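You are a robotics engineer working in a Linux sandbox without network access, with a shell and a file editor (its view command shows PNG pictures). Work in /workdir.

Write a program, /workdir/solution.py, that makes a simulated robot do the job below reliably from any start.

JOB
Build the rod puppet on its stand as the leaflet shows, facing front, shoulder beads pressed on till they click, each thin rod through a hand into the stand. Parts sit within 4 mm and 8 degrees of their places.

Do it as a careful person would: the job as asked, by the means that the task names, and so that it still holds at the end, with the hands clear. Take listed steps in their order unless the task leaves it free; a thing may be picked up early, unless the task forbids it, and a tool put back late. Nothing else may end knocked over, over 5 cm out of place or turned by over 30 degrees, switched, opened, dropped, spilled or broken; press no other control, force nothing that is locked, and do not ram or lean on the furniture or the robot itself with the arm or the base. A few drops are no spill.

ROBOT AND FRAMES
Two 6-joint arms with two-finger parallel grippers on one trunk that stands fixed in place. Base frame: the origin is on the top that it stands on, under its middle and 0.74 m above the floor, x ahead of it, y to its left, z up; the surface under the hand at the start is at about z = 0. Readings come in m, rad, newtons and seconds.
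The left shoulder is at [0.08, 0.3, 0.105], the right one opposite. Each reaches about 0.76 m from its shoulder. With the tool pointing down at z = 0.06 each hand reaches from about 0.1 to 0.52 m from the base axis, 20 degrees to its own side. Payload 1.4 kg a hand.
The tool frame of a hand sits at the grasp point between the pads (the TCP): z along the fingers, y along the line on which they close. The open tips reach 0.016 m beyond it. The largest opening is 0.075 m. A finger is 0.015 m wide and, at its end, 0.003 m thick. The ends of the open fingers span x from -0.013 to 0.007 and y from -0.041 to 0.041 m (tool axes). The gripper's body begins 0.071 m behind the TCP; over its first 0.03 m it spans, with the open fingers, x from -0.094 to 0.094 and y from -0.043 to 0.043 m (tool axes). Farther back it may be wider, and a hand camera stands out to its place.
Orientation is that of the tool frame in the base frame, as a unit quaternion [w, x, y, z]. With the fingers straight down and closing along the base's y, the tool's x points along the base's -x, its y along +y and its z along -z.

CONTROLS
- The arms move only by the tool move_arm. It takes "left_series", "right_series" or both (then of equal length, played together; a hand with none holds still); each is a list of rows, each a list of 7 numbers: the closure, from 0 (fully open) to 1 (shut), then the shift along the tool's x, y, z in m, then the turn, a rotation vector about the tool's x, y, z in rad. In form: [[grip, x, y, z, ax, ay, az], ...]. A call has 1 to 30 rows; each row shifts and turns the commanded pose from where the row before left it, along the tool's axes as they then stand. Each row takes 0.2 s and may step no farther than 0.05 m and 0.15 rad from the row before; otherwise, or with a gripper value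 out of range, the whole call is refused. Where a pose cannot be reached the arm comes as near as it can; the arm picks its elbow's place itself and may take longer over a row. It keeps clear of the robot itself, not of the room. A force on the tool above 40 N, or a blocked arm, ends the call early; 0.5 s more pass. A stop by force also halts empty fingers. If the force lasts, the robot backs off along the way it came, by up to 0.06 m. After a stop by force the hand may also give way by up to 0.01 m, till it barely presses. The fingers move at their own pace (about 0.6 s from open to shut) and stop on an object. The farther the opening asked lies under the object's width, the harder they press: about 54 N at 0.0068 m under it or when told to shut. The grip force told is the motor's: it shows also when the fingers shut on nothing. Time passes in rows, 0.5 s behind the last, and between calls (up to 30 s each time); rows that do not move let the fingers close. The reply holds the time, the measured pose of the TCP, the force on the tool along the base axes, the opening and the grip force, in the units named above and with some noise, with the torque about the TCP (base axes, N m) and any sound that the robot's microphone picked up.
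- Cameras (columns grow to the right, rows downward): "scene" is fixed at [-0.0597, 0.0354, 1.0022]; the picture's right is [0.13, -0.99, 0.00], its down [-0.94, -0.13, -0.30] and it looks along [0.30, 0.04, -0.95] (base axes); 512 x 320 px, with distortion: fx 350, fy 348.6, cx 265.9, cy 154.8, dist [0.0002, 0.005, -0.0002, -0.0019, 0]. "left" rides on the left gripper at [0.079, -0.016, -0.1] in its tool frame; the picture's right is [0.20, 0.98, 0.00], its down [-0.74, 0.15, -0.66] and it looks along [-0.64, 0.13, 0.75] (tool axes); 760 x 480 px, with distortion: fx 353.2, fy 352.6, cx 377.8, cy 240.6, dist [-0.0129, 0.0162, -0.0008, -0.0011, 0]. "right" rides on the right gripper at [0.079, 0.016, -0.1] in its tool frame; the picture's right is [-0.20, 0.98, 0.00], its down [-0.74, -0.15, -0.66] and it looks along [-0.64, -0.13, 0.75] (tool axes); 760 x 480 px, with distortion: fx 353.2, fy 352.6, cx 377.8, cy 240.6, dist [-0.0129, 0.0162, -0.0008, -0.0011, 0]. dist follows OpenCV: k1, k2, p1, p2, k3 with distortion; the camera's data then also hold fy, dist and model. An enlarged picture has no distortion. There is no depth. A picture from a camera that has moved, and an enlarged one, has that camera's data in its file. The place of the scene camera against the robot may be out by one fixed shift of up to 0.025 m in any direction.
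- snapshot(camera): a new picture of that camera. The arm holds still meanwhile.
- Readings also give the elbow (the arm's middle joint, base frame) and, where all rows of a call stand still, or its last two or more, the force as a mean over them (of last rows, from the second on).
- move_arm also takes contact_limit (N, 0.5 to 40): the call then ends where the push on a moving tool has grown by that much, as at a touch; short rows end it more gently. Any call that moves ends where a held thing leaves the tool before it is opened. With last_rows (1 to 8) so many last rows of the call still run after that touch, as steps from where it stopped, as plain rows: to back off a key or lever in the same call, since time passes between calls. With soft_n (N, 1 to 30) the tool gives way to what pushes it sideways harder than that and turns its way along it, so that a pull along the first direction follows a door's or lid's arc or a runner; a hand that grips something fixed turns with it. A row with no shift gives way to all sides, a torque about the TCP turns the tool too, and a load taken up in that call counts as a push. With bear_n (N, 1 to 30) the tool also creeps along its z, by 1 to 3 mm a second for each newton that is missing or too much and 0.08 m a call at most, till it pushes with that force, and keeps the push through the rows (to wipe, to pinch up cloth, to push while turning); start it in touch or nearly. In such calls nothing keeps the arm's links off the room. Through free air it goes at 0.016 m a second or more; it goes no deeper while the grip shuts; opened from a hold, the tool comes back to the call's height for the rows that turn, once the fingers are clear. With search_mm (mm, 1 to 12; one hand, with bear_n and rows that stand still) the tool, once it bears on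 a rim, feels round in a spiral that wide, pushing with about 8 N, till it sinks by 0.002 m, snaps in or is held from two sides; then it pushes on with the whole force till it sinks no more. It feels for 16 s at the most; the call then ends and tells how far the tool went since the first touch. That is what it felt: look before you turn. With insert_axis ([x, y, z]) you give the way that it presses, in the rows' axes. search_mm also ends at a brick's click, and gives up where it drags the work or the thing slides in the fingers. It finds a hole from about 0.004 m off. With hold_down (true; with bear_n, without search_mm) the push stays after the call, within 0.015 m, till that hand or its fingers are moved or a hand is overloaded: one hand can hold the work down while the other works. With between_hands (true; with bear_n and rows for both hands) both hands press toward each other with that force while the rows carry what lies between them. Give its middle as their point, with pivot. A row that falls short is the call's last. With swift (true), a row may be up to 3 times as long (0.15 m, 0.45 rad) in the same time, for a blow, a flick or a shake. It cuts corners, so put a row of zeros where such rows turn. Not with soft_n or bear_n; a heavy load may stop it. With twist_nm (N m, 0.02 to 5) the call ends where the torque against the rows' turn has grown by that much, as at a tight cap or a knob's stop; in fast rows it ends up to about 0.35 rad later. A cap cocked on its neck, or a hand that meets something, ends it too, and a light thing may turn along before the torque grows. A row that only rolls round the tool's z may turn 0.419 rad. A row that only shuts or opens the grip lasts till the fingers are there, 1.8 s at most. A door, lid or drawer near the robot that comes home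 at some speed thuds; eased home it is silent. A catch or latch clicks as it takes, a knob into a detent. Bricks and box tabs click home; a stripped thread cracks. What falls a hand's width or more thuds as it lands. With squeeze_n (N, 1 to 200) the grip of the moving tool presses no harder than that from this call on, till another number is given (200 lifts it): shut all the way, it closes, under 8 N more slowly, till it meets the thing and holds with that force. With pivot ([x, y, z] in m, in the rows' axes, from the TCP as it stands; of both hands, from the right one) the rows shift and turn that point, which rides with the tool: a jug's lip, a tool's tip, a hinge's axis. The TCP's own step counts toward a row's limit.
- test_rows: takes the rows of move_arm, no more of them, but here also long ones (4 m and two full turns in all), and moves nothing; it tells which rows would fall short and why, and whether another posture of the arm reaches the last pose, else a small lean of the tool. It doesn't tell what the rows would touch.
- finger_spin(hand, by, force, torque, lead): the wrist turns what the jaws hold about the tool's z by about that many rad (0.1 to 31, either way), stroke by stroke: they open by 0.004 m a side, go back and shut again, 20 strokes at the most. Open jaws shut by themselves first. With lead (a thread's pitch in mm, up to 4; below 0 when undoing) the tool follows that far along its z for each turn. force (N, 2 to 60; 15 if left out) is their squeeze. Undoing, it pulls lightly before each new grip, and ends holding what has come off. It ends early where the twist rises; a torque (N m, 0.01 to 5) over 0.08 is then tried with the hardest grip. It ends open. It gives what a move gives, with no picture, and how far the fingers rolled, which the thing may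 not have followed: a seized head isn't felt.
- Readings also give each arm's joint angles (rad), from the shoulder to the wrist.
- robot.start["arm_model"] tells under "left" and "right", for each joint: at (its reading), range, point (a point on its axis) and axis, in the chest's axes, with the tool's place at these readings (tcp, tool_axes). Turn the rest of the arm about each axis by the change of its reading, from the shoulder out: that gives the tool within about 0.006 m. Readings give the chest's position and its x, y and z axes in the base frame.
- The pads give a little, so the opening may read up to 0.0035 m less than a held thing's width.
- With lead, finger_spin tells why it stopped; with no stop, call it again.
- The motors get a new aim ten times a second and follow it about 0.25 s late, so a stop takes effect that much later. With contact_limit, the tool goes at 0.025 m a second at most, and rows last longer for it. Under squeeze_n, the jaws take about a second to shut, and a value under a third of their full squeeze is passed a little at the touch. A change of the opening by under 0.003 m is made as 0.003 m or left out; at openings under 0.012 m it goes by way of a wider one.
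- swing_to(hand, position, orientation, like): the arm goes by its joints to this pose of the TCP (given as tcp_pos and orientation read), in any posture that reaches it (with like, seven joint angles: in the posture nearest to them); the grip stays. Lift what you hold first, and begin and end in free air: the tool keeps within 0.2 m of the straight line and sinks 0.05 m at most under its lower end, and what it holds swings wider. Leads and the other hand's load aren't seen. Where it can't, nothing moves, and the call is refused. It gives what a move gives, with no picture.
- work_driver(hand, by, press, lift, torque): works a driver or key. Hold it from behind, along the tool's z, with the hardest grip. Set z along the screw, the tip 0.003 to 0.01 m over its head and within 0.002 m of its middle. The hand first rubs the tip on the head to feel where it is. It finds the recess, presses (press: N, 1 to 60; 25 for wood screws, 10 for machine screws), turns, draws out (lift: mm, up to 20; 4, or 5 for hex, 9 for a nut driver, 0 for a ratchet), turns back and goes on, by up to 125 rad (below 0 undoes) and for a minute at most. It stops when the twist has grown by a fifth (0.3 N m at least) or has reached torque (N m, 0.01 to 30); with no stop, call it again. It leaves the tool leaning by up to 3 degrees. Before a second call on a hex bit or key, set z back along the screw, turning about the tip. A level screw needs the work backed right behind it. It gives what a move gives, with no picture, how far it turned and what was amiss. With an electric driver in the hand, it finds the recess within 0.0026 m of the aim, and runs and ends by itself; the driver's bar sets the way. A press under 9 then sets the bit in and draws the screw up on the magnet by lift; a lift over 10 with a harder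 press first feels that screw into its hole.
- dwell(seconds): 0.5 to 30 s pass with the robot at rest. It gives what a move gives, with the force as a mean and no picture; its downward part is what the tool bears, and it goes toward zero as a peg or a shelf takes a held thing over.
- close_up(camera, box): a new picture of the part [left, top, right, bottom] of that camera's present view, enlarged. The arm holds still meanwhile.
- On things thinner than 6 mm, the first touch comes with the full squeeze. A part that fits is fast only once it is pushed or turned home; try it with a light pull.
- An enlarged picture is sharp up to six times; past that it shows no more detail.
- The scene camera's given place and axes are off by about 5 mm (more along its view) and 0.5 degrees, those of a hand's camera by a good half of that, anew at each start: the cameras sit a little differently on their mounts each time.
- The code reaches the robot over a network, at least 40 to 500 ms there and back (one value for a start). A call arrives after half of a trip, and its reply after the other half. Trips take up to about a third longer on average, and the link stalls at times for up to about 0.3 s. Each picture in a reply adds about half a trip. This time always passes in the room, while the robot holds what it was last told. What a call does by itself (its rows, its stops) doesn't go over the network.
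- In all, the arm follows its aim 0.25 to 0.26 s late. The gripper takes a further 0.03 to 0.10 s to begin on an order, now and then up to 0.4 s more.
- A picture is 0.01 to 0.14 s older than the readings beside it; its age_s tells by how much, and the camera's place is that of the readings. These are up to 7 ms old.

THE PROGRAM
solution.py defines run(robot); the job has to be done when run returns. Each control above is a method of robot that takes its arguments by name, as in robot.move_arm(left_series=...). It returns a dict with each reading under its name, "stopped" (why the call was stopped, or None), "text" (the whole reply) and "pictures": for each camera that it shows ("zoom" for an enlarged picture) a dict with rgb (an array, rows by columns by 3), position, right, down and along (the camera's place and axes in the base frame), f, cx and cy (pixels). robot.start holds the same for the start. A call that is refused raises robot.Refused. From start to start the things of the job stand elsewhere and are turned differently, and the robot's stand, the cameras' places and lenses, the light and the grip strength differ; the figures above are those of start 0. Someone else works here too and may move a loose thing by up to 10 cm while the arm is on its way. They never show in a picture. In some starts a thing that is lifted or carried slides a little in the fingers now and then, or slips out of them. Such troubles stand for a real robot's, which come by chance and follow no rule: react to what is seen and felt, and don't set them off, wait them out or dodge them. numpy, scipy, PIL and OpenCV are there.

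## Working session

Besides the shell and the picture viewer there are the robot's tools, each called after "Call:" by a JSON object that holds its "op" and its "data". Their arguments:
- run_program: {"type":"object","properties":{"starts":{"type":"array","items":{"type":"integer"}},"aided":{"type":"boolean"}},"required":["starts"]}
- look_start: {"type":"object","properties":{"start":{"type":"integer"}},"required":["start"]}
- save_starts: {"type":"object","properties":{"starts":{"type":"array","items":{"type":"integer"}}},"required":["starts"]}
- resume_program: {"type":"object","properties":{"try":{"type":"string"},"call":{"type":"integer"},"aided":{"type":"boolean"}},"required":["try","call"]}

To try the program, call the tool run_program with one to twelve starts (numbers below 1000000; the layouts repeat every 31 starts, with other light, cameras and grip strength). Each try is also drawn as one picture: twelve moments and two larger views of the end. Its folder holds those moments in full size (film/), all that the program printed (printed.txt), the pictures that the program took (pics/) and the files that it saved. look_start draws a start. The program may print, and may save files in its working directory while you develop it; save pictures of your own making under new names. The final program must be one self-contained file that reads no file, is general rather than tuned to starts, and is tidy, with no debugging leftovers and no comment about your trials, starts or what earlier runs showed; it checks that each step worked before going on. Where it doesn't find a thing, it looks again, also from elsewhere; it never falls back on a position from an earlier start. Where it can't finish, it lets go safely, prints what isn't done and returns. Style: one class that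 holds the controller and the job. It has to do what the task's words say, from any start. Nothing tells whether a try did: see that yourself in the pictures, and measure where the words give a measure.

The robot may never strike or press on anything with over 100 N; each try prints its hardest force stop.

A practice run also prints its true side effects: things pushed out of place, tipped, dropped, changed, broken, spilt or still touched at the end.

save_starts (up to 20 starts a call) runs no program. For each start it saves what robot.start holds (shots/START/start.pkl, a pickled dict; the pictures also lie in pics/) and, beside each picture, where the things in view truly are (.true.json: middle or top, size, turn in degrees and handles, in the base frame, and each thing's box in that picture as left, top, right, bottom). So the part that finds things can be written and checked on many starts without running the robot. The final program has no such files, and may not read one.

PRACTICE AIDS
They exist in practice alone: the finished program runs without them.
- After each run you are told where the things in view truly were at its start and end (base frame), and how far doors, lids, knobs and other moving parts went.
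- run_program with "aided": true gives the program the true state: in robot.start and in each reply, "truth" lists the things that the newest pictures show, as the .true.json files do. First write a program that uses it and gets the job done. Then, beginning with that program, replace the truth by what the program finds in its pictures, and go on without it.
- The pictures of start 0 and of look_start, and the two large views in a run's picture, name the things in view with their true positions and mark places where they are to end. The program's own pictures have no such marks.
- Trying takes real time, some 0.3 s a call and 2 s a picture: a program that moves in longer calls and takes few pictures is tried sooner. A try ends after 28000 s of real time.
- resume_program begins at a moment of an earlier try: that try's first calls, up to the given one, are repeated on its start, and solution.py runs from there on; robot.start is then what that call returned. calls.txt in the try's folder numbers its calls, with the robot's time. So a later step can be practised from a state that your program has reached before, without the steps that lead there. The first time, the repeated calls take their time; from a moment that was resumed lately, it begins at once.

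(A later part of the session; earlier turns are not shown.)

```bash
cd /workdir; sed -n 600,1118p src/k_job.py | head -c 29000
```

```text
        least = min(plan.cost for plan in plans)
        if least > np.min(fits) + 3 + DETOUR:
            if name not in self.stored:
                plans += self.moving_plans(name, grips, takes, costs_from)
            elif name in POSTS:
                plans += self.turning_plans(name, thing.pose, (np.pi, -np.pi), costs_from)
        if least > 6 + DETOUR and STEPS[name].parent == "torso":
            plans += self.turning_plans("torso", self.things["torso"].pose, (1.1, -1.1), costs_with_torso_at)
        if self.arms[0].daring == MOST_DARING and all(np.isinf(plan.cost) for plan in plans):
            raise Missing(thing, "cannot be taken where it seems to be")
        return self.cheapest(plans, f"no arm can take the {name}")

    def moving_plans(self, name, grips, takes, onward):
        """Plans to put a part elsewhere on the table, given the strokes that take it and the onward costs of its poses."""
        thing, spots, plans = self.things[name], self.free_spots(name), []
        rest = onward(spots)
        best = [m for standing in (True, False) for m in [m for m in np.argsort(rest) if is_upright(spots[m]) == standing][:24]]
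        spots, rest = spots[best], rest[best]
        for arm, take in zip(self.arms, takes):
            good = np.argsort(take.costs[0] + grips.cost)[:8 if thing.kind in ROUND else 60]
            put = self.table_strokes(arm, thing, spots, grips[good])
            costs = take.costs[0, good] + grips.cost[good] + put.costs + rest[:, None]
            m, k = np.unravel_index(costs.argmin(), costs.shape)
            plans.append(plan_of(costs[m, k], arm, name, grips[good[k]], take.poses[0, good[k]], spot=put.poses[m, k]))
        return plans

    def turning_plans(self, name, seat, ways_round, onward):
        """Plans to turn a part on its seat, by a bead if it bears one, as far as pays given the onward costs of its poses."""
        part, plans = self.things[name], []
        beads = [n for n in self.built if STEPS[n].kind == "bead" and STEPS[n].parent == name]
        for whole in ways_round:
            turns = np.linspace(0, whole, 2 + int(abs(whole) / 0.3))
            moves = np.array([seat @ upright(0, 0, turn) @ invert(part.pose) for turn in turns])
            rest = onward(moves @ part.pose)
            for arm, handle in itertools.product(self.arms, beads or [name]):
                thing = self.things[handle]
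                grips, rise = grips_of(thing.kind, lifting=False), approach_height(thing.kind) + (part.pose - seat)[2, 3]
                strokes = best_strokes(arm, thing.kind, moves @ thing.pose, grips, rise, self.obstacles(arm, thing))
                costs = (np.maximum.accumulate(strokes.costs) + grips.cost + rest[:, None])[1:]
                m, k = np.unravel_index(costs.argmin(), costs.shape)
                start = invert(moves[0]) @ strokes.poses[0, k]
                turn = Record(name=name, path=moves[1:m + 2] @ start, heading=yaw_of(part.pose) + turns[m + 1])
                plans.append(plan_of(costs[m, k], arm, handle, grips[k], start, turn=turn))
        return plans

    def plan_turn(self, name):
        """How to take a fitted part so as to right it and turn it towards its proper heading."""
        part, seat = self.things[name], self.seat_of(name)
        angle = 0 if part.kind in ROUND else yaw_of(invert(part.pose) @ seat)
        ways_round = [angle, angle - 2 * np.pi * np.sign(angle)][:1 + (abs(angle) > 2.4)]

        def onward(frames):
            left = np.abs([yaw_of(invert(frame) @ seat) for frame in frames]) * (part.kind not in ROUND)
            return 4 * left + 3 * (left > 0.01)

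        plans = self.turning_plans(name, turned_to(seat, yaw_of(part.pose)), ways_round, onward)
        return self.cheapest(plans, f"no arm can turn the {name}")

    def cheapest(self, plans, trouble):
        """The best of the plans. Where none will do, later plans may leave smaller margins."""
        plan = min(plans, key=lambda plan: plan.cost)
        if np.isinf(plan.cost):
            for arm in self.arms:
                arm.daring = min(arm.daring + 4, MOST_DARING)
            raise Setback(trouble)
        return plan

    # ------------------------------------------------------------ handling

    def inspect(self, arm, thing, spot, slide):
        """Sees with the hand's own camera, unless others hide it, exactly where a thing is that has a spot below the hand."""
        point, others, trials = apply(thing.pose, spot), self.around(thing), []
        view = self.snapshot(arm)
        views = [self.enlarge(view, project(view, point), 1.8)]
        if len(visible_edges(thing, views[0], others).points) < 20:
            return
        about, tip = invert(thing.pose) @ shift(point), 0.05 if thing.pose[2, 3] < 3 else 0.7
        for wider in (1, 2.5):
            shifts = wider * np.hypot((slide, slide, 0), view.error)
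            seen = thing_at(thing.kind, thing.pose, doubt_of(shifts, (tip, tip, 2 + slide * wider), about))
            fit([seen], views, others)
            seen.merit = seen.support * colour_match(seen, views, others) - 0.02 * (wider - 1)
            trials.append(seen)
            if seen.merit > 0.5:
                break
        seen = max(trials, key=lambda trial: trial.merit)
        if seen.merit < 0.15:
            arm.shunned.append(arm.joints)
            raise Missing(thing, "is not where it was")
        error = (point - apply(seen.pose, spot)) * UP
        thing.pose = shift(error) @ seen.pose
        self.correct(arm, error)

    def pick(self, plan):
        """Closes a hand on a part."""
        thing, arm, tool = self.things[plan.name], plan.arm, plan.grip.tool
        thing.pose, pads = plan.start, apply(tool, PAD)
        arm.width = plan.grip.width
        self.open_to(arm, opening_for(arm, arm.width))
        self.travel(arm, joints_for(arm, shift(approach_height(thing.kind) * UP) @ thing.pose @ tool))
        self.inspect(arm, thing, pads, 2.5)
        self.glide(arm, shift(0.7 * approach_height(thing.kind) * UP) @ thing.pose @ tool, 8)
        self.glide(arm, shift(8 * UP) @ thing.pose @ tool, 8)
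        self.inspect(arm, thing, pads, 1)
        for allowed in (1.1, 1.1, 2, 2.5, 3):
            self.glide(arm, thing.pose @ tool, 3)
            if length((arm.tool - thing.pose @ tool)[:3, 3]) < allowed:
                break
        else:
            arm.shunned.append(arm.joints)
            raise Setback(f"the {arm.side} hand does not get to the {plan.name}")
        self.open_to(arm, 0)
        if not max(arm.width - 7, 2) < arm.opening < arm.width + 5:
            raise Missing(thing, "is not between the fingers")
        grip = invert(arm.tool) @ thing.pose @ shift(pads)
        squared = swing(grip[:3, 2], grip[:3, 2] * [1, 0, 1]) @ grip[:3, :3]
        arm.held, arm.attempts = thing, 0
        arm.grip = arm.first_grip = pose(squared, grip[:3, 3] * [1, 0, 1]) @ shift(-pads)

    def lift(self, arm, name):
        """Lifts the part just taken. If its holder has jammed on it and comes along, both go down again."""
        low, height, stored = arm.tool, approach_height(arm.held.kind), name in self.stored
        self.stored, self.lifted, self.clicked = self.stored - {name}, self.lifted | {name}, False
        for rise in (12, 24, height):
            self.glide(arm, shift(rise * UP) @ low, learning=0)
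        self.check_grip(arm)
        if stored and self.holder_follows(arm, name):
            self.glide(arm, low, 3, 0)
            self.stored.add(name)
            self.let_go(arm, height)
            raise Setback(f"the {name} sticks in its holder")

    def holder_follows(self, arm, name):
        """Whether the hand's camera shows the held part's holder hanging from it rather than resting on the table."""
        holder, views, merits = self.things[HOLDER_OF[name]], [self.view_load(arm)], []
        others, slot = self.around(holder), self.slot_of(name)
        for rise, tip in ((np.zeros(3), 0.05), ((arm.held.pose - slot)[:3, 3], 3)):
            seen = thing_at(holder.kind, shift(rise) @ holder.pose, doubt_of(2, (tip, tip, 3), invert(holder.pose) @ slot))
            fit([seen], views, others)
            merits.append(seen.support * colour_match(seen, views, others))
        return merits[1] > max(merits[0], 0.37)

    def check_grip(self, arm):
        if arm.opening < max(arm.width - 12, 2):
            thing, arm.held = arm.held, None
            raise Missing(thing, "has slipped out of the fingers")

    def fit_held(self, arm, views, slide, partners=()):
        """Fits the held thing, and those it is to meet, to the views, allowing that it has slid in the fingers."""
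        thing, movers, pads = arm.held, [*partners, arm.held], invert(arm.grip) @ shift(PAD)
        thing.pose = arm.tool @ pose(arm.first_grip[:3, :3], PAD) @ shift(-pads[:3, 3])
        priors, results, shown = [(mover.pose, mover.doubt) for mover in movers], [], 1
        for slip, swivel, price in ((0, 1.5, 0), (3, 6, 0.05), (8, 15, 0.1)):
            for mover, prior in zip(movers, priors):
                mover.pose, mover.doubt = prior
            thing.doubt = (doubt_of((slide + slip, slide, slide + slip), (0.7, swivel, 0.7), pads)
                           + doubt_of(0, (0, 0, 3 + swivel)))
            fit(movers, views, self.around())
            shown = max(shown, thing.shown)
            thing.support *= min(1.4 * thing.shown / shown, 1)
            results.append((thing.support - price, slip, [dict(vars(mover)) for mover in movers]))
            if results[-1][0] > (0.45 if slip else 0.75):
                break
        _, slid, states = max(results, key=lambda result: result[0])
        for mover, state in zip(movers, states):
            vars(mover).update(state)
        if thing.support < 0.2:
            raise Setback(f"the {thing.kind} is not seen in the hand")
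        if slid:
            arm.first_grip = invert(arm.tool) @ thing.pose

    def look_at_load(self, arm):
        self.check_grip(arm)
        self.fit_held(arm, [self.view_load(arm)], 1.5)
        arm.grip = invert(arm.tool) @ arm.held.pose

    def view_load(self, arm):
        return self.enlarge(*self.outlook(arm.side, [a.joints for a in self.arms], apply(arm.tool, PAD) - 15 * UP, 60).order)

    def carry(self, arm, frame, height, pace=5.0, learning=0.3):
        """Moves the held thing to a height on a frame's axis. Gives where its foot then is in that frame."""
        self.glide(arm, frame @ shift(height * UP) @ invert(arm.grip), pace, learning)
        self.check_grip(arm)
        return apply(invert(frame), arm.held.pose[:3, 3])

    def let_go(self, arm, rise):
        arm.held, low = None, arm.tool
        self.open_to(arm, opening_for(arm, arm.width))
        self.glide(arm, shift(min(rise, 15) * UP) @ low)
        self.glide(arm, shift(rise * UP) @ low, 10)

    def set_down(self, arm, spot):
        """Sets the held thing down on the table."""
        thing, height = arm.held, approach_height(arm.held.kind)
        self.travel(arm, joints_for(arm, shift(height * UP) @ spot @ invert(arm.grip)))
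        self.snapshot(arm)
        self.look_at_load(arm)
        self.carry(arm, shift(6 * UP) @ spot, 0, 8)
        self.carry(arm, shift(-2 * UP) @ spot, 0, 2.5, 0)
        thing.pose = shift((thing.pose - spot)[:3, 3] * [1, 1, 0]) @ spot
        self.let_go(arm, height)
        self.inspect(arm, thing, thing.shape.middle, 2.5)

    def put_back(self, arm):
        """Puts the held part into its holder or, if it has none, stands it on the table."""
        thing, grips = arm.held, present_grips(arm)
        name = next(name for name, known in self.things.items() if known is thing)
        strokes = self.table_strokes(arm, thing, self.slot_of(name) @ SPINS if name in HOLDER_OF else self.free_spots(name), grips)
        options = [Record(cost=cost, spot=spot) for cost, spot in zip((strokes.costs + grips.cost).flat, strokes.poses.reshape(-1, 4, 4))]
        spot = self.cheapest(options, f"the {name} cannot be put back").spot
        if name not in HOLDER_OF:
            return self.set_down(arm, spot)
        holder, depth = HOLDER_OF[name], 12 if name in POSTS else 20
        self.travel(arm, joints_for(arm, shift((depth + HOVER) * UP) @ spot @ invert(arm.grip)))
        self.lower(arm, self.engage(arm, holder, HOLDERS[holder][name] + depth * UP, yaw_of(spot), depth), depth)
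        thing.pose = spot
        self.stored.add(name)
        self.let_go(arm, depth + HOVER)

    def note_heading(self, name, yaw):
        """Notes that a part sits in its place with this heading; what it bears has turned with it."""
        thing = self.things[name]
        change, thing.pose = yaw - yaw_of(thing.pose), turned_to(self.seat_of(name), yaw)
        for child in self.built:
            if STEPS[child].parent == name:
                self.note_heading(child, yaw_of(self.things[child].pose) + change)

    def try_fitted(self, name, views, frame, doubt):
        """A part of the puppet as the views show it near a pose, with its merit."""
        riders = [self.things[n] for n in self.built if STEPS[n].parent == name == "torso"]
        seen = thing_at("beaded torso" if len(riders) == 4 else STEPS[name].kind, frame, doubt)
        others = self.around(self.things[name], *riders)
        fit([seen], views, others)
        seen.merit = seen.support * colour_match(seen, views, others)
        return seen

    def line_up(self, name, views):
        """Shifts the views to suit the stand or a fitted part. Sees how far that part, and what bears it, has turned."""
        thing = self.things[name]
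        if name in POSTS:
            self.line_up("torso", views)
        if name in STEPS and thing.kind not in ROUND:
            for view in views:
                align(view, [self.things[n] for n in self.built if n in (*COLUMN, STEPS[name].parent)], self.around())
            seen = self.try_fitted(name, views, thing.pose, doubt_of((1, 1, 0.5), (1, 1, 10)))
            if seen.support > 0.3 and seen.doubt[5, 5] < 0.04 ** 2:
                self.note_heading(name, yaw_of(seen.pose))
        for view in views:
            align(view, [thing], self.around())

    def measure(self, arm, name, mouth, depth, wanted):
        """Sees the held thing against the mouth (a point of the named thing) that it is to enter. Gives the frame there."""
        parent, thing = self.things[name], arm.held
        path = joints_for(arm, np.array([shift(-down * UP) @ arm.tool for down in np.linspace(0, depth + HOVER, 4)]))
        swept = [part for joints in path[joint_room(path) > -0.5] for part in arm_things(arm, joints, WIDEST)]
        spots = [(parent, apply(parent.pose, mouth), 18), (thing, thing.pose[:3, 3], foot_radius(thing.kind) + 16)]
        views = self.observe(spots, 55, wanted, [self.other(arm)], swept)
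        self.line_up(name, views)
        known = parent.pose
        try:
            parent.doubt = doubt_of(0.3, 0.1) if name == "stand" else doubt_of((1, 1, 0.4), (0.7, 0.7, 3), shift(mouth))
            self.fit_held(arm, views, 3, [parent])
            seen = parent.pose @ shift(mouth)
        finally:
            parent.pose = known
        if parent.support < 0.2:
            raise Setback(f"the {name} is not seen")
        frame = pose(seen[:3, :3], apply(known, mouth))
        thing.pose, pads = frame @ invert(seen) @ thing.pose, apply(invert(arm.grip), PAD)
        error = apply(thing.pose, pads) - apply(arm.tool, PAD)
        arm.grip = invert(shift(error) @ arm.tool) @ thing.pose
        self.correct(arm, error)
        return frame

    def engage(self, arm, name, mouth, yaw, depth):
        """Brings the held thing's foot a little way into, or onto, the named thing's mouth. Gives the frame there."""
        misses = 0
        for _ in range(12):
            frame = turned_to(self.measure(arm, name, mouth, depth, 0.62 * 0.8 ** misses), yaw)
            foot = apply(invert(frame), arm.held.pose[:3, 3])
            if foot[2] < -3.7 and length(foot[:2]) < 1.5:
                return frame
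            if not 2 < foot[2] < 12 or length(foot[:2]) > 5:
                if foot[2] < 2:
                    self.glide(arm, shift((6 - foot[2]) * UP) @ arm.tool)
                self.carry(arm, frame, 8)
                continue
            frame = frame @ shift(0.7 * spiral(misses - 1))
            for _ in range(4):
                foot = self.carry(arm, frame, 3, 2.5)
                if length(foot[:2]) < 0.7 and foot[2] < 6:
                    break
            if self.enter(arm, frame, foot[2]):
                return frame
            misses += 1
            self.carry(arm, frame, 7, learning=0)
        raise Setback(f"the {arm.held.kind} does not go onto the {name}")

    def enter(self, arm, frame, height):
        """Lowers the held thing in short steps, which press only lightly. Tells whether it got past the mouth."""
        stalls = 0
        while height > -3.7 and stalls < 2:
            before, height = height, self.carry(arm, frame, min(height - 3.5, -2), 2, 0)[2]
            stalls += before - height < 1.2
        return height <= -3.7

    def lower(self, arm, frame, depth):
        """Slides the held thing down a frame's axis, trying other slants where it sticks. Gives the depth reached."""
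        reached, slant, stalls = apply(invert(frame), arm.held.pose[:3, 3])[2], np.eye(4), 0
        while reached > 1 - depth and stalls < 3 + abs(depth) // 15:
            before, aim = reached, max(reached - 14, -depth - 2)
            reached = aim + self.carry(arm, frame @ shift(aim * UP) @ slant, 0, 5, 0)[2]
            if before - reached > 0.3 * (before - aim):
                continue
            if reached < 3.5 - depth:
                break
            stalls += 1
            slant = pose(rotation(0.02 * spiral(stalls - 1)))
            self.carry(arm, frame @ shift((reached + 3) * UP) @ slant, 0, 5, 0)
        return -reached

    def press(self, arm, frame, depth):
        """Presses the held bead down, harder and harder, until it clicks. Tells whether it did.

        The push slants a little towards the main rod, so that the puppet does not lean away from it."""
        inward = unit((self.things["stand"].pose - frame)[:3, 3] * [1, 1, 0])
        home = joints_for(arm, shift(inward) @ frame @ shift(-depth * UP) @ invert(arm.grip))
        if joint_room(home) < -0.02:
            raise NoWay(f"the {arm.side} arm does not reach that far")
        lean = (0.1 * inward - UP) @ point_slopes(arm, home, arm.grip[:3, 3])[:3] / STIFFNESS
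        self.clicked, start = False, home + joint_lags(arm, home)[0]
        with contextlib.suppress(Setback):
            for force in range(4, 37, 4):
                self.play(arm, np.linspace(arm.command, start + force * lean, 3)[1:], slack=1)
                if self.clicked or length(apply(invert(frame), arm.held.pose[:3, 3])[:2]) > 5 + 0.35 * force:
                    break
        with contextlib.suppress(Setback):
            self.play(arm, np.linspace(arm.command, start, 6)[1:])
        return self.clicked

    def thread(self, arm, name, yaw):
        """Passes the held thin rod through the puppet's hand, and leads both to just above the hole in the stand."""
        step = STEPS[name]
        ring = HAND_RING * [1, np.sign(step.seat[1]), 1]
        self.lower(arm, self.engage(arm, step.above, ring, yaw, entry_height(name)), 18)
        foot = apply(invert(self.measure(arm, step.above, ring, entry_height(name), 1.5)), arm.held.pose[:3, 3])
        if foot[2] > -8 or length(foot[:2]) > 6:
            raise Setback(f"the {name} has not gone through the hand")
        self.lower(arm, turned_to(self.seat_of(name), yaw), -step.depth - 11)
        self.note_heading(step.above, yaw_of(self.seat_of(step.above)))

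    def mount(self, arm, name):
        """Puts the held part in its place on the puppet."""
        step = STEPS[name]
        self.look_at_load(arm)
        stroke = self.fitting_strokes(arm, name, present_grips(arm), 3)
        options = [Record(cost=cost, yaw=yaw, drop=drop) for cost, yaw, drop in zip(stroke.costs, stroke.yaws, stroke.drops)]
        best = self.cheapest(options, f"the {name} cannot be fitted as it is held")
        yaw, drop = best.yaw, best.drop
        above = turned_to(self.seat_of(name), yaw) @ shift((entry_height(name) + HOVER) * UP)
        self.travel(arm, joints_for(arm, above @ invert(arm.grip)))
        self.check_grip(arm)
        if step.kind == "thin rod":
            self.thread(arm, name, yaw)
        mouth = step.seat + step.depth * UP
        for _ in range(3):
            frame = self.engage(arm, step.parent, mouth, yaw, step.depth)
            if self.press(arm, frame, step.depth) if step.kind == "bead" else self.lower(arm, frame, step.depth - drop) > 8:
                break
        else:
            raise Setback(f"the {name} does not go home")
        self.note_heading(name, yaw_of(arm.held.pose))
        self.built.append(name)
        self.let_go(arm, step.depth - drop + HOVER)

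    def check_seat(self, name):
        """Sees how a fitted part sits, and notes that: its heading, and whether it leans or has stuck on its way."""
        step, thing = STEPS[name], self.things[name]
        thing.pose = seat = turned_to(self.seat_of(name), yaw_of(thing.pose))
        slim = step.kind == "thin rod"
        point, reach = apply(seat, 110 * UP) if slim else middle_of(thing), max(0.6 * height_of(step.kind), 55)
        for wanted in (0.8, 0.4, 0.2):
            views = self.observe([(part, point, 0.8 * reach) for part in (thing, self.things[step.above])], reach, wanted, self.arms)
            for view in views:
                align(view, [self.things[n] for n in ("stand", *self.built)], self.around())
            self.line_up(step.above, views)
            best = None
            for height in np.arange(0, step.depth + 4, 6):
                trial = self.try_fitted(name, views, seat @ shift(height * UP), doubt_of((0.7, 0.7, 2), (1 + slim, 1 + slim, 10)))
                trial.merit -= 0.08 * (height > 0)
                best = trial if not best or trial.merit > best.merit else best
                if best.merit > 0.45:
                    break
            height = (best.pose - seat)[2, 3]
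            if best.merit > 0.2 and (height < 3 or wanted < 0.8):
                self.note_heading(name, yaw_of(best.pose))
                if slim:
                    thing.pose = pose(swing(UP, apply(best.pose, 115 * UP) - seat[:3, 3]), seat[:3, 3])
                thing.pose = thing.pose @ shift(height * (height >= 3 and step.kind != "bead") * UP)
                return
        raise Missing(thing, "does not sit in its place")

    def turn(self, plan, height=0):
        """Leads a part along its plan's path, this high above it, then down onto its seat, and lets go."""
        arm, turn = plan.arm, plan.turn
        self.pick(plan)
        path = shift(apply(arm.held.pose - plan.start, apply(plan.grip.tool, PAD))) @ turn.path
        for frame in [*path, path[-1]]:
            self.carry(arm, frame, height + 0.5, 5)
        if height > 2:
            self.lower(arm, path[-1] @ shift(height * UP), height)
        if turn.name in self.built:
            self.note_heading(turn.name, turn.heading)
        self.let_go(arm, approach_height(arm.held.kind) + height)

    def settle(self, name):
        """Turns, rights and lowers a fitted part until it sits as it should. Tells whether that was needed."""
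        thing = self.things[name]
        for attempt in range(6):
            self.check_seat(name)
            off = invert(self.seat_of(name)) @ thing.pose
            turned = 0 if thing.kind in ROUND else abs(yaw_of(off)) / (0.2 if name in POSTS else 0.06)
            if max(turned, length(off[:2, 2]) / 0.032) < 1 + 0.2 * attempt and off[2, 3] < 3 + attempt:
                return attempt > 0
            self.park_both()
            self.turn(self.plan_turn(name), off[2, 3])
        raise Setback(f"the {name} does not sit as it should")

    def fetch(self, name):
        """Takes a part up or, if no arm could then fit it, does something that makes this easier."""
        self.park_both()
        self.take_stock()
        if name in self.built:
            return
        plan = self.plan(name)
        if plan.turn:
            return self.turn(plan)
        self.pick(plan)
        self.lift(plan.arm, name)
        if plan.spot is not None:
            self.set_down(plan.arm, plan.spot)

    def add_part(self, name):
        """Does whatever a part still needs in order to sit in its place."""
        for _ in range(6):
            if name in self.built:
                return self.settle(name)
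            if not any(arm.held for arm in self.arms):
                self.fetch(name)
            for arm in self.arms:
                arm.attempts += 1
                if arm.held and arm.attempts % 4:
                    self.mount(arm, name)
                elif arm.held:
                    arm.shunned.append(arm.joints)
                    self.put_back(arm)
        raise Setback(f"no arm gets hold of the {name} in a way that suits")

    def recover(self, setback):
        """Gets the hands clear after a setback. A loose part stays in the hand that holds it."""
        if isinstance(setback, Missing):
            self.forget(setback.thing)
        for arm in self.arms:
            with contextlib.suppress(Setback):
                if any(arm.held is self.things.get(name, False) for name in [*self.built, *self.stored]):
                    arm.held = None
                if not arm.held and arm.closure == 1:
                    self.open_to(arm, opening_for(arm, arm.width))
                if joint_room(arm.joints) < -0.3:
                    self.regain(arm, arm.rest)
                self.withdraw(arm)

    def persist(self, action, *arguments):
        """Takes up an action again after each setback, a few times."""
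        for _ in range(11):
            try:
                return action(*arguments)
            except Setback as setback:
                self.recover(setback)
        return action(*arguments)

    def look_around(self):
        views = self.survey()
        self.lay_out_room(views)
        self.seek([*HOLDERS, *LOOSE_PARTS], views)
        self.face_torso(views)

    def build(self):
        for name in STEPS:
            for arm in self.arms:
                arm.daring = 0
            if name in ("collar", "first thin rod"):
                self.persist(self.settle, "torso")
            if name not in self.built:
                self.persist(self.add_part, name)
        for _ in range(3):
            if not any([self.persist(self.add_part, name) for name in ("first thin rod", "second thin rod", "head", "crown")]):
                break

    def clear_hands(self):
        """Puts back whatever a hand still holds, and takes both hands away from the work."""
        for arm in self.arms:
            if arm.held:
                self.put_back(arm)
        self.park_both()

    def run(self):
        try:
            self.look_around()
            self.build()
        except Exception as trouble:
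            print(f"Not finished: {trouble}. Not fitted:", ", ".join(n for n in STEPS if n not in self.built) or "nothing")
            self.recover(trouble)
        with contextlib.suppress(Setback):
            self.persist(self.clear_hands)


def run(robot):
    PuppetBuilder(robot).run()
```

```bash
cd /workdir; tail -n 130 src/k_job.py
```

```text
                trial.merit -= 0.08 * (height > 0)
                best = trial if not best or trial.merit > best.merit else best
                if best.merit > 0.45:
                    break
            height = (best.pose - seat)[2, 3]
            if best.merit > 0.2 and (height < 3 or wanted < 0.8):
                self.note_heading(name, yaw_of(best.pose))
                if slim:
                    thing.pose = pose(swing(UP, apply(best.pose, 115 * UP) - seat[:3, 3]), seat[:3, 3])
                thing.pose = thing.pose @ shift(height * (height >= 3 and step.kind != "bead") * UP)
                return
        raise Missing(thing, "does not sit in its place")

    def turn(self, plan, height=0):
        """Leads a part along its plan's path, this high above it, then down onto its seat, and lets go."""
        arm, turn = plan.arm, plan.turn
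        self.pick(plan)
        path = shift(apply(arm.held.pose - plan.start, apply(plan.grip.tool, PAD))) @ turn.path
        for frame in [*path, path[-1]]:
            self.carry(arm, frame, height + 0.5, 5)
        if height > 2:
            self.lower(arm, path[-1] @ shift(height * UP), height)
        if turn.name in self.built:
            self.note_heading(turn.name, turn.heading)
        self.let_go(arm, approach_height(arm.held.kind) + height)

    def settle(self, name):
        """Turns, rights and lowers a fitted part until it sits as it should. Tells whether that was needed."""
        thing = self.things[name]
        for attempt in range(6):
            self.check_seat(name)
            off = invert(self.seat_of(name)) @ thing.pose
            turned = 0 if thing.kind in ROUND else abs(yaw_of(off)) / (0.2 if name in POSTS else 0.06)
            if max(turned, length(off[:2, 2]) / 0.032) < 1 + 0.2 * attempt and off[2, 3] < 3 + attempt:
                return attempt > 0
            self.park_both()
            self.turn(self.plan_turn(name), off[2, 3])
        raise Setback(f"the {name} does not sit as it should")

    def fetch(self, name):
        """Takes a part up or, if no arm could then fit it, does something that makes this easier."""
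        self.park_both()
        self.take_stock()
        if name in self.built:
            return
        plan = self.plan(name)
        if plan.turn:
            return self.turn(plan)
        self.pick(plan)
        self.lift(plan.arm, name)
        if plan.spot is not None:
            self.set_down(plan.arm, plan.spot)

    def add_part(self, name):
        """Does whatever a part still needs in order to sit in its place."""
        for _ in range(6):
            if name in self.built:
                return self.settle(name)
            if not any(arm.held for arm in self.arms):
                self.fetch(name)
            for arm in self.arms:
                arm.attempts += 1
                if arm.held and arm.attempts % 4:
                    self.mount(arm, name)
                elif arm.held:
                    arm.shunned.append(arm.joints)
                    self.put_back(arm)
        raise Setback(f"no arm gets hold of the {name} in a way that suits")

    def recover(self, setback):
        """Gets the hands clear after a setback. A loose part stays in the hand that holds it."""
        if isinstance(setback, Missing):
            self.forget(setback.thing)
        for arm in self.arms:
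            with contextlib.suppress(Setback):
                if any(arm.held is self.things.get(name, False) for name in [*self.built, *self.stored]):
                    arm.held = None
                if not arm.held and arm.closure == 1:
                    self.open_to(arm, opening_for(arm, arm.width))
                if joint_room(arm.joints) < -0.3:
                    self.regain(arm, arm.rest)
                self.withdraw(arm)

    def persist(self, action, *arguments):
        """Takes up an action again after each setback, a few times."""
        for _ in range(11):
            try:
                return action(*arguments)
            except Setback as setback:
                self.recover(setback)
        return action(*arguments)

    def look_around(self):
        views = self.survey()
        self.lay_out_room(views)
        self.seek([*HOLDERS, *LOOSE_PARTS], views)
        self.face_torso(views)

    def build(self):
        for name in STEPS:
            for arm in self.arms:
                arm.daring = 0
            if name in ("collar", "first thin rod"):
                self.persist(self.settle, "torso")
            if name not in self.built:
                self.persist(self.add_part, name)
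        for _ in range(3):
            if not any([self.persist(self.add_part, name) for name in ("first thin rod", "second thin rod", "head", "crown")]):
                break

    def clear_hands(self):
        """Puts back whatever a hand still holds, and takes both hands away from the work."""
        for arm in self.arms:
            if arm.held:
                self.put_back(arm)
        self.park_both()

    def run(self):
        try:
            self.look_around()
            self.build()
        except Exception as trouble:
            print(f"Not finished: {trouble}. Not fitted:", ", ".join(n for n in STEPS if n not in self.built) or "nothing")
            self.recover(trouble)
        with contextlib.suppress(Setback):
            self.persist(self.clear_hands)


def run(robot):
    PuppetBuilder(robot).run()
```

```bash
cd /workdir; wc runs/028_start6/log.txt; cut -c1-230 runs/028_start6/log.txt | head -120
```

```text
  526  6832 35677 runs/028_start6/log.txt
  48   76 find stand True ('0.59', '(380 45 0)')
  48   76 find rod holder True ('0.70', '(420 -247 0)')
  48   76 find arm holder True ('0.65', '(171 -146 0)')
  48   76 find skirt True ('0.55', '(495 201 0)')
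  48   76 find torso True ('0.47', '(554 401 0)')
  48   76 find head True ('0.61', '(460 296 0)')
  48   76 find crown True ('0.39', '(319 270 -0)')
  48   76 find sash True ('0.32', '(226 112 -0)')
  48   76 find collar True ('0.55', '(403 409 -0)')
  48   76 find first bead True ('0.32', '(290 -396 -0)')
  48   76 find second bead False ('0.18', '(286 -211 0)')
  52  114 explore 1 [('right', True), ('right', 0)]
  52  114 find second bead True ('0.25', '(286 -211 0)')
  52  114 chest 0.00
  56  122 chest 0.96
  60  127 chest 0.80
  60  127 === STEP a main rod cpu 42
  66  143 plan main rod right tilt -35 w12 cost 5.2 at(443 -173 9)  
  71  150   fit r main rod s94/49 d(-0.9 0.2 0.1) r(-0.0 0.1 0.0)
  75  155   fit r main rod s81/62 d(0.3 -0.1 0.5) r(-0.0 0.1 0.0)
  79  162 picked op 10.8 off (-1.1 0.0 -0.6)
  83  168   fit r rod holder s0/0 d(0.0 0.0 0.0) r(0.0 0.0 0.0)
  83  168   fit r rod holder s0/0 d(0.0 0.0 0.0) r(0.0 0.0 0.0)
  84  168   fit r main rod s83/43 d(-0.8 0.3 -0.7) r(0.1 0.3 0.0)
  92  186   fit ll stand s66/326 d(-0.1 0.2 0.4) r(-0.1 0.0 0.1) main rod s81/123 d(3.2 1.3 0.2) r(-0.4 -0.4 -0.0)
  92  186  measured (6.0 1.8 19.3) tilt (-0.8 0.1) (-0.0 0.1)
  93  189   carry 8.0 (0.1 -2.4 7.8) F (-0 -1 2) op 10.8
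  97  197   align left (-2.4 0.6 -7.3)
  97  197   fit ll stand s67/325 d(-0.0 0.2 0.4) r(-0.2 -0.2 0.1) main rod s81/125 d(0.6 1.7 2.1) r(-0.1 -0.6 0.0)
  97  197  measured (-1.2 -0.3 7.9) tilt (0.6 1.0) (-0.2 0.2)
  98  199   carry 3.0 (0.5 0.9 3.6) F (6 6 3) op 10.8
  99  201   carry 3.0 (-0.0 -0.1 1.9) F (3 3 2) op 10.8
 100  202   carry -2.0 (0.2 -0.2 -0.3) F (-4 -4 -1) op 10.8
 101  204   carry -3.8 (0.3 -0.0 -0.7) F (-3 -4 -0) op 10.8
 102  205   carry -4.2 (0.7 -0.2 -0.8) F (-2 -2 -1) op 10.8
 103  207   carry 7.0 (1.2 0.6 9.9) F (6 5 4) op 10.8
 107  214   align left (-2.5 0.4 -7.7)
 107  214   align left (-6.5 -2.2 -2.2)
 107  214   fit ll stand s71/296 d(-0.1 0.1 0.2) r(-0.1 -0.3 0.1) main rod s84/118 d(-0.3 1.3 -0.8) r(0.0 -0.2 -0.0)
 107  214  measured (-1.0 1.1 8.6) tilt (-0.2 -0.5) (-0.3 0.1)
 108  217   carry 3.0 (-0.9 0.0 2.0) F (-3 -3 -2) op 10.8
 109  218   carry 3.0 (-0.8 0.4 5.2) F (3 4 1) op 10.8
 110  219   carry 3.0 (0.3 -0.5 3.6) F (-3 -3 -2) op 10.8
 111  221   carry -2.0 (0.4 1.0 0.4) F (-2 -3 -1) op 10.8
 112  223   carry -3.1 (0.3 0.6 -1.7) F (-2 -3 -0) op 10.8
 113  224   carry -5.2 (-0.1 0.2 -4.5) F (-2 -2 0) op 10.8
 114  226   carry 0.0 (0.4 1.3 1.2) F (6 5 4) op 10.8
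 115  227   carry 0.0 (-0.0 1.0 1.9) F (-4 -4 0) op 10.8
 115  227 let go
 126  245   align left (-5.7 -4.2 -1.0)
 126  245   align left (-4.5 0.2 -5.3)
 126  245   fit lrrl main rod s72/283 d(-0.1 0.4 0.8) r(0.3 -0.1 0.0)
 126  245 home main rod top (-0.0 0.0) h 0.0  | yaws | true 
 126  245 === STEP a skirt cpu 49
 131  259 plan skirt left tilt -59 w39 cost 7.4 at(495 201 0)  
 136  270   fit l skirt s77/179 d(1.4 0.5 1.5) r(0.0 -0.0 0.0)
 140  274   fit l skirt s69/133 d(0.9 -0.4 0.4) r(-0.0 0.0 -0.0)
 144  281 picked op 38.6 off (0.9 0.0 0.9)
 148  287   fit l skirt s66/169 d(-0.1 0.6 1.0) r(0.7 0.6 -0.0)
 148  287   fit l skirt s66/169 d(0.1 0.6 1.5) r(0.7 0.7 -0.0)
 157  308   fit lrr main rod s66/94 d(0.7 1.9 0.2) r(0.4 -0.2 0.0) skirt s56/491 d(0.6 -1.8 -1.7) r(0.0 -0.7 0.0)
 157  308   fit lrr main rod s68/96 d(1.1 2.8 0.3) r(0.4 -0.2 0.0) skirt s75/493 d(1.2 -0.4 -1.5) r(0.7 -0.9 0.0)
 157  308  measured (1.4 -1.8 15.4) tilt (-0.9 0.1) (-0.2 -0.3)
 158  310   carry 8.0 (-0.7 1.1 6.7) F (2 -1 2) op 38.6
 163  320   align right (-6.2 -1.6 -2.7)
 163  320   fit rr main rod s85/70 d(1.6 1.5 -0.0) r(0.5 -0.4 0.0) skirt s73/335 d(-0.5 -1.2 0.3) r(0.4 -0.2 -0.0)
 163  320   fit rr main rod s85/70 d(1.6 1.5 0.0) r(0.5 -0.4 0.0) skirt s73/335 d(-0.4 -1.2 0.3) r(0.3 -0.2 -0.0)
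 163  320  measured (-1.5 0.2 5.7) tilt (-0.2 -1.1) (-0.5 -0.5)
 164  322   carry 3.0 (-1.5 0.1 1.4) F (4 -2 4) op 38.6
 165  324   carry 3.0 (-0.5 0.6 0.9) F (-3 2 -5) op 38.6
 166  325   carry 3.0 (-1.1 -0.4 1.6) F (-2 1 -4) op 38.6
 167  326   carry 3.0 (-0.2 -0.8 4.0) F (-2 1 -6) op 38.6
 168  328   carry -2.0 (-0.8 0.8 -4.2) F (4 -2 4) op 38.6
 169  330   carry 0.0 (-1.7 1.1 -3.1) F (4 -3 4) op 38.6
 170  332   carry 0.0 (-1.3 0.3 -1.8) F (4 -2 2) op 38.6
 171  333   carry 0.0 (-0.6 -0.3 -0.0) F (4 -4 4) op 38.6
 172  335   carry 0.0 (-0.9 -0.9 -1.0) F (3 -4 2) op 38.6
 173  337   carry 0.0 (-0.5 -0.9 0.8) F (1 -2 3) op 38.6
 174  338   carry 0.0 (-0.5 -0.8 -0.3) F (1 -2 3) op 38.6
 175  340   carry 0.0 (-0.3 -1.4 -1.3) F (-1 -0 3) op 38.6
 176  342   carry 0.0 (0.2 -1.4 -0.0) F (-1 -1 2) op 38.6
 177  343   carry 0.0 (0.8 -1.9 0.0) F (-1 0 2) op 38.6
 178  345   carry 0.0 (0.8 -2.6 1.0) F (0 -0 3) op 38.6
 179  347   carry 0.0 (1.2 -2.6 2.4) F (-0 -1 3) op 38.6
 180  349   carry 0.0 (1.7 -3.1 3.0) F (-1 -1 3) op 38.6
 180  349 let go
 190  366   align right (-7.1 -2.1 -1.6)
 190  366   fit rll skirt s76/578 d(0.4 -0.0 0.7) r(-0.1 -0.5 -0.0)
 190  366 home skirt top (0.0 0.0) h 0.0  | yaws | true 
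 190  366 === STEP a sash cpu 60
 195  380 plan sash left tilt -48 w39 cost 6.2 at(226 112 -0)  
 200  391   fit l sash s57/260 d(0.2 -0.1 0.2) r(0.0 0.0 0.0)
 200  391   fit l sash s58/260 d(0.3 0.5 0.6) r(0.0 0.0 0.0)
 204  395   fit l sash s60/260 d(1.0 0.8 0.2) r(0.0 0.0 0.0)
 204  395   fit l sash s60/260 d(1.6 1.7 0.4) r(0.0 0.0 0.0)
 208  402 picked op 38.2 off (0.8 0.0 0.7)
 211  407 INJECT sash high
 213  410 INJECT drop
 214  411 TEXT heard: thud
 215  412 FORGET sash
 237  423 find sash False ('0.23', '(294 72 0)')
 242  445 explore 1 [('right', True), ('right', 0)]
 242  445 find sash True ('0.30', '(294 72 -0)')
 245  461 plan sash left tilt -48 w39 cost 6.4 at(294 72 -0)  
 250  471   fit l sash s51/260 d(-0.4 -0.1 0.1) r(0.0 0.0 -0.0)
 250  471   fit l sash s51/260 d(-0.9 -0.2 0.3) r(0.0 0.0 -0.0)
 254  475   fit l sash s55/260 d(-0.6 -0.5 0.3) r(0.0 0.0 -0.0)
 254  475   fit l sash s56/260 d(-1.7 -0.9 0.6) r(0.0 0.0 0.0)
 256  479 picked op 38.6 off (0.2 -0.0 -0.4)
 260  484   fit l sash s57/260 d(-0.2 -0.1 0.3) r(-0.3 0.9 -0.0)
 260  484   fit l sash s59/260 d(-0.0 -0.1 0.3) r(-0.3 1.5 -0.0)
 266  496   fit lr main rod s79/81 d(-1.6 0.1 0.0) r(0.0 0.4 -0.0) sash s66/494 d(0.4 -4.1 -0.5) r(-0.2 -0.1 -0.0)
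 266  496   fit lr main rod s78/81 d(-1.4 -0.1 0.0) r(-0.0 0.3 -0.0) sash s66/494 d(0.5 -4.2 -0.5) r(-0.2 -0.1 -0.0)
 266  496  measured (1.0 -5.4 18.0) tilt (-1.0 0.5) (0.3 0.0)
 267  499   carry 8.0 (-1.4 -0.1 6.3) F (0 -1 2) op 38.6
 269  499   fit lr main rod s77/77 d(-0.9 -0.1 0.0) r(-0.0 0.2 -0.0) sash s64/472 d(0.4 0.6 -0.2) r(0.1 -0.3 -0.0)
 269  499   fit lr main rod s77/77 d(-0.9 -0.1 0.0) r(-0.0 0.2 -0.0) sash s64/472 d(0.5 0.6 -0.2) r(0.0 -0.3 -0.0)
 269  499  measured (-0.8 0.6 6.1) tilt (0.6 -0.4) (0.2 0.0)
 270  502   carry 3.0 (-0.7 0.4 3.9) F (4 -2 3) op 38.6
 271  503   carry 3.0 (-0.1 -0.3 1.9) F (-2 3 -2) op 38.6
```

```bash
cd /workdir; grep -v "carry\|align" runs/028_start6/log.txt | cut -c1-200 | sed -n 78,215p; ls runs/028_start6 runs/028_start6/film
```

```text
 280  517 let go
 287  529   fit rl sash s70/520 d(-0.4 -0.1 -0.8) r(0.1 0.3 -0.0)
 287  529 home sash top (0.0 0.0) h 0.0  | yaws | true 
 287  529 === STEP a torso cpu 78
 292  539 plan torso left tilt -42 w64 cost 7.6 at(554 401 0)  
 297  548   fit l torso s75/260 d(-0.8 -0.3 0.4) r(0.0 0.0 0.1)
 301  552   fit l torso s65/260 d(-0.6 0.4 0.5) r(0.0 -0.0 0.2)
 301  552   fit l torso s65/260 d(-1.4 0.5 1.1) r(-0.0 -0.0 -0.1)
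 303  557 picked op 62.5 off (0.1 0.0 0.3)
 306  562 INJECT torso high
 308  566 INJECT drop
 309  567 TEXT heard: thud
 310  568 FORGET torso
 331  575 find torso False ('0.53', '(655 390 12)')
 335  603 explore 1 [('left', True), ('left', 0)]
 335  603 find torso True ('0.55', '(654 390 13)')
 335  603 chest -2.52
 337  623 SETBACK plan Setback no arm can take the torso
 338  623 plan torso left tilt -48 w64 cost 28.5 at(654 390 13) spot(232 329) 
 343  658   fit l torso s66/260 d(-1.1 0.3 0.5) r(-0.5 0.6 0.3)
 347  663   fit l torso s59/260 d(-0.7 0.6 1.0) r(0.3 -0.4 -0.3)
 351  670 picked op 61.7 off (0.8 0.0 1.1)
 359  683   fit l torso s33/260 d(0.3 -1.1 -0.4) r(4.5 7.2 0.7)
 359  683   fit l torso s41/260 d(-0.7 -2.9 -0.7) r(12.1 13.3 0.3)
 359  683   fit l torso s44/260 d(-1.9 -6.6 1.1) r(12.5 15.7 0.8)
 361  688 let go
 366  693   fit l torso s40/260 d(-0.4 -3.2 0.4) r(-0.1 0.2 -1.3)
 366  693   fit l torso s41/260 d(-0.5 -4.3 1.0) r(-0.3 0.4 -0.9)
 369  700 plan torso left tilt -59 w64 cost 8.0 at(238 327 12)  
 374  724   fit l torso s75/260 d(-6.1 -6.3 0.8) r(-0.1 0.7 5.5)
 378  728   fit l torso s68/260 d(-0.3 -0.7 0.7) r(-0.3 0.5 -0.3)
 380  732 picked op 62.1 off (-0.6 0.0 0.2)
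 384  737   fit l torso s70/260 d(-0.0 0.1 1.7) r(2.5 4.9 0.6)
 384  737   fit l torso s74/260 d(0.2 0.1 3.0) r(2.8 5.9 0.6)
 390  751   fit lr main rod s70/74 d(0.5 -2.0 0.2) r(-0.5 -0.6 -0.0) torso s71/430 d(1.2 -0.3 -0.0) r(-0.3 0.7 8.3)
 390  751   fit lr main rod s70/74 d(0.3 -1.9 0.2) r(-0.5 -0.6 -0.0) torso s70/430 d(1.2 -0.3 -0.1) r(-0.3 0.7 8.3)
 390  751  measured (2.3 1.8 14.4) tilt (1.3 -0.4) (-0.7 0.6)
 393  754   fit lr main rod s80/59 d(0.8 -1.5 0.1) r(-0.5 -0.3 -0.0) torso s53/459 d(-1.8 -0.7 -1.3) r(0.0 1.2 6.5)
 393  754   fit lr main rod s79/60 d(0.8 -1.6 0.1) r(-0.5 -0.3 -0.0) torso s53/457 d(-1.9 -0.8 -1.3) r(0.0 1.3 6.9)
 393  754  measured (-1.5 0.6 6.1) tilt (0.0 -0.2) (-0.3 0.5)
 401  769 let go
 408  781   fit rl torso s63/520 d(0.2 0.1 0.6) r(-0.0 -0.1 2.3)
 408  781 home torso top (0.0 0.0) h 0.0 yaw 2.1 | yaws 2 | true 2
 408  781 === STEP a red arm cpu 166
 413  794 plan red arm left tilt -36 w15 cost 5.2 at(163 -105 73)  
 418  803   fit l red arm s71/188 d(0.4 0.3 0.1) r(-0.1 0.3 -0.1)
 422  807   fit l red arm s67/228 d(-0.3 0.1 0.2) r(0.3 -0.1 0.1)
 424  811 picked op 14.3 off (0.3 -0.0 0.3)
 428  816   fit l arm holder s54/167 d(0.6 -0.4 1.5) r(-0.0 0.0 0.1)
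 428  816   fit l arm holder s28/203 d(-3.5 0.8 -1.9) r(2.2 3.7 3.6)
 429  816   fit l red arm s74/260 d(-0.3 0.4 0.8) r(0.2 -0.5 1.2)
 429  816   fit l red arm s73/260 d(-0.7 0.8 1.4) r(0.1 -0.7 1.2)
 435  833   fit lr torso s65/474 d(-0.4 0.3 0.3) r(-0.6 -0.2 0.1)
 435  833   fit lr torso s66/474 d(-0.8 0.6 0.5) r(-0.6 -0.1 -0.1) red arm s68/520 d(0.9 -4.4 0.7) r(-0.1 -0.6 1.2)
 435  833   fit lr torso s66/474 d(-0.8 0.5 0.5) r(-0.7 -0.1 -0.1) red arm s69/520 d(0.9 -4.5 0.8) r(-0.1 -0.7 1.2)
 435  833  measured (2.1 -7.2 18.9) tilt (-0.4 0.0) (-0.1 0.6)
 438  836   fit lr torso s69/437 d(-0.5 -0.0 -0.1) r(0.3 -0.1 -0.5)
 438  836   fit lr torso s71/429 d(-0.3 -0.0 -0.1) r(0.3 -0.2 -0.0) red arm s71/520 d(-1.1 0.8 -1.4) r(0.1 -0.9 1.1)
 438  836   fit lr torso s70/427 d(-0.4 0.0 -0.1) r(0.4 -0.1 -0.0) red arm s71/520 d(-1.1 0.8 -1.5) r(0.1 -0.9 1.1)
 438  836  measured (-1.7 0.5 7.4) tilt (-0.8 0.2) (-0.2 -0.3)
 444  848 let go
 449  852   fit lr torso s60/520 d(-0.2 -0.3 0.1) r(0.1 -0.1 2.0)
 449  852   fit lr red arm s69/443 d(-0.5 0.1 0.1) r(-1.3 -1.9 0.1)
 449  852 home red arm top (-0.0 0.0) h 0.0 yaw -1.5 | yaws 4 0 | true 3 0
 449  852 === STEP a blue arm cpu 175
 454  866 plan blue arm right tilt -35 w15 cost 5.1 at(201 -177 73)  
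 459  875   fit r blue arm s67/227 d(0.5 -1.1 0.1) r(0.1 -0.7 -0.5)
 463  879   fit r blue arm s68/228 d(-0.1 -0.1 0.2) r(-0.1 -0.2 0.0)
 465  883 picked op 14.3 off (0.5 0.0 0.3)
 469  888   fit r arm holder s63/234 d(1.2 -0.3 0.9) r(0.0 0.0 0.0)
 469  888   fit r arm holder s23/231 d(-0.2 -6.6 -1.8) r(-5.3 1.9 -1.2)
 470  888   fit r blue arm s70/260 d(-0.0 -0.9 0.7) r(-1.5 -0.5 -0.3)
 470  888   fit r blue arm s72/260 d(-0.1 -1.0 1.0) r(-2.4 -0.7 -0.2)
 476  905   fit rl torso s59/507 d(-0.4 -0.6 0.1) r(0.1 -0.1 0.4)
 476  905   fit rl torso s63/519 d(-1.3 -1.4 0.2) r(-0.2 -0.1 0.0) blue arm s64/520 d(2.7 1.8 1.3) r(-0.7 -0.3 -0.6)
 476  905   fit rl torso s63/517 d(-1.3 -1.3 0.2) r(-0.1 -0.1 -0.0) blue arm s65/520 d(2.8 1.9 1.3) r(-0.7 -0.3 -0.6)
 476  905  measured (7.0 4.1 21.7) tilt (-1.2 -1.3) (-0.1 0.2)
 479  909   fit rl torso s59/464 d(-0.2 0.1 0.2) r(-0.1 -0.1 -0.1)
 479  909   fit rl torso s65/454 d(-0.5 -0.2 0.1) r(-0.1 -0.1 -0.0) blue arm s66/520 d(-0.6 0.3 -0.4) r(-0.8 -0.2 -0.3)
 479  909   fit rl torso s65/454 d(-0.5 -0.2 0.1) r(-0.1 -0.1 -0.0) blue arm s66/520 d(-0.6 0.3 -0.4) r(-0.8 -0.2 -0.3)
 479  909  measured (0.0 -0.9 8.4) tilt (0.4 0.3) (-0.2 0.1)
 486  922 let go
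 491  927   fit rl torso s51/520 d(-0.2 -0.2 0.1) r(0.1 -0.2 -2.9)
 491  927   fit rl blue arm s70/433 d(-0.6 -0.0 0.1) r(1.0 -2.4 -0.6)
 491  927 home blue arm top (-0.0 -0.0) h 0.0 yaw 2.2 | yaws 1 -2 5 | true 1 -3 5
 491  927 === STEP a first bead cpu 184
 496  941 plan first bead right tilt -42 w14 cost 7.0 at(290 -396 -0)  
 501  948   fit r bead s86/91 d(0.1 -0.1 0.1) r(0.0 0.0 0.0)
 505  952   fit r bead s82/91 d(0.1 -0.4 -0.1) r(-0.0 -0.0 0.0)
 508  957 picked op 12.5 off (0.8 0.0 -0.1)
 511  962 INJECT first bead tip
 514  974 INJECT drop
 516  976 FORGET bead
 538  987 find first bead False ('0.66', '(183 86 6)')
 542 1004 explore 1 [('left', True), ('left', 0)]
 542 1004 find first bead True ('0.81', '(183 86 7)')
 544 1015 plan first bead left tilt 48 w14 cost 16.2 at(183 86 7) spot(180 158) 
 550 1034   fit l bead s66/87 d(0.0 0.7 0.0) r(-0.3 0.2 -2.3)
 554 1038   fit l bead s56/84 d(-0.5 -0.1 -0.1) r(-0.1 0.1 0.1)
 554 1038   fit l bead s57/84 d(-0.9 -0.9 -0.4) r(-0.2 0.1 0.1)
 558 1044 picked op 12.5 off (0.8 -0.0 1.3)
 566 1058   fit l bead s55/51 d(0.5 0.4 -0.4) r(0.5 -0.7 -0.0)
 566 1058   fit l bead s50/46 d(0.4 0.5 -3.2) r(-4.6 6.3 -0.5)
 568 1062 let go
 573 1067   fit l bead s46/86 d(-3.3 -1.3 -0.0) r(0.1 -0.0 6.5)
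 573 1067   fit l bead s47/86 d(-3.3 -1.3 -0.0) r(0.1 -0.1 6.9)
 576 1074 plan first bead left tilt -35 w14 cost 5.3 at(175 157 5)  
 581 1084   fit l bead s69/92 d(-0.6 -0.3 -0.1) r(0.1 -0.1 -0.4)
 585 1088   fit l bead s72/90 d(-0.2 0.0 -0.1) r(0.1 -0.1 0.3)
 588 1093 picked op 12.5 off (-0.6 -0.0 0.6)
 592 1098   fit l bead s70/59 d(0.1 -0.7 -2.1) r(0.4 -0.5 -0.1)
 592 1098   fit l bead s85/66 d(1.3 1.6 4.6) r(12.4 -13.1 1.1)
 598 1112   fit lr torso s54/520 d(-0.1 -0.1 0.1) r(-0.2 -0.0 -0.3)
 598 1112   fit lr torso s65/511 d(-0.4 0.1 0.1) r(-0.1 -0.1 0.0) bead s71/112 d(0.2 -4.2 0.1) r(2.0 2.7 -0.0)
 598 1112   fit lr torso s65/512 d(-0.2 -0.1 0.1) r(-0.1 -0.1 0.1) bead s73/123 d(-0.2 -3.9 0.2) r(7.8 8.4 -0.1)
 598 1112  measured (-1.1 -4.7 15.8) tilt (3.0 -2.3) (-0.1 0.1)
 601 1116   fit lr torso s56/520 d(0.0 -0.4 0.2) r(0.1 0.4 0.2)
 601 1116   fit lr torso s67/499 d(-0.2 -0.6 0.1) r(0.1 0.3 0.0) bead s78/104 d(0.9 0.3 -1.1) r(1.4 0.6 0.0)
 601 1116  measured (-0.1 -0.2 6.8) tilt (-2.4 0.6) (0.2 -0.0)
 612 1133 STOPPED stopped in row 2 (left hand): the arm was blocked; the commanded pose is now the measured one
 613 1134 press False
 618 1143   fit lrr torso s54/780 d(-0.4 -0.5 0.2) r(0.4 1.5 3.9)
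 618 1143   fit lrr torso s64/661 d(-1.1 -0.5 -0.1) r(0.4 1.4 0.1) bead s67/146 d(-1.4 1.0 0.3) r(3.4 2.6 -0.1)
 618 1143   fit lrr torso s64/659 d(-1.0 -0.5 -0.1) r(0.5 1.4 0.2) bead s66/138 d(-1.6 1.5 -0.0) r(7.6 8.1 -0.4)
 618 1143  measured (-0.1 -0.0 -5.3) tilt (2.1 -1.8) (1.4 -0.4)
 623 1152 STOPPED stopped in row 2 (left hand): the arm was blocked; the commanded pose is now the measured one
 624 1154 press False
 626 1154   fit lr torso s55/520 d(-0.5 -0.2 -0.0) r(-0.1 0.8 -3.8)
 626 1154   fit lr torso s67/435 d(-1.1 -0.8 0.1) r(-0.1 1.0 -0.5) bead s70/114 d(1.1 1.7 0.2) r(1.7 1.1 -0.0)
 626 1154   fit lr torso s67/433 d(-1.1 -0.8 0.1) r(-0.0 0.9 -0.4) bead s60/108 d(0.5 1.9 -0.2) r(6.1 6.5 -0.4)
 626 1154  measured (0.6 0.0 -6.1) tilt (-0.6 1.3) (0.9 0.1)
 630 1161 STOPPED stopped in row 2 (left hand): the arm was blocked; the commanded pose is now the measured one
 631 1163 press False
 633 1165   fit l bead s75/65 d(-0.0 0.1 -0.0) r(2.8 2.0 -0.1)
 638 1170   fit slr torso s20/673 d(-0.6 1.9 0.2) r(-1.0 -0.3 7.2)
 638 1170   fit slr torso s23/544 d(-1.2 1.3 -0.4) r(0.9 0.2 -2.3) bead s36/137 d(3.8 0.6 1.8) r(1.8 -0.1 0.2)
 638 1170   fit slr torso s24/543 d(-1.3 1.4 -0.4) r(1.0 0.1 -2.1) bead s30/170 d(7.1 -4.9 2.4) r(-0.0 -0.6 0.1)
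 638 1170   fit slr torso s24/555 d(-1.4 1.4 -0.2) r(0.8 0.2 -2.4) bead s26/210 d(9.5 -8.1 2.6) r(-3.0 -1.6 -0.0)
runs/028_start6:
calls.txt
film
film.png
fits
log.txt
ov
pics
plays.pkl
printed.txt
solution.py
state_a_blue_arm.pkl
state_a_first_bead.pkl
state_a_main_rod.pkl
state_a_red_arm.pkl
state_a_sash.pkl
state_a_skirt.pkl
state_a_torso.pkl
truths.pkl

runs/028_start6/film:
00_0s.png
01_52s.png
02_141s.png
03_214s.png
04_325s.png
05_451s.png
06_629s.png
07_737s.png
08_866s.png
09_987s.png
10_1194s.png
11_1450s.png
```

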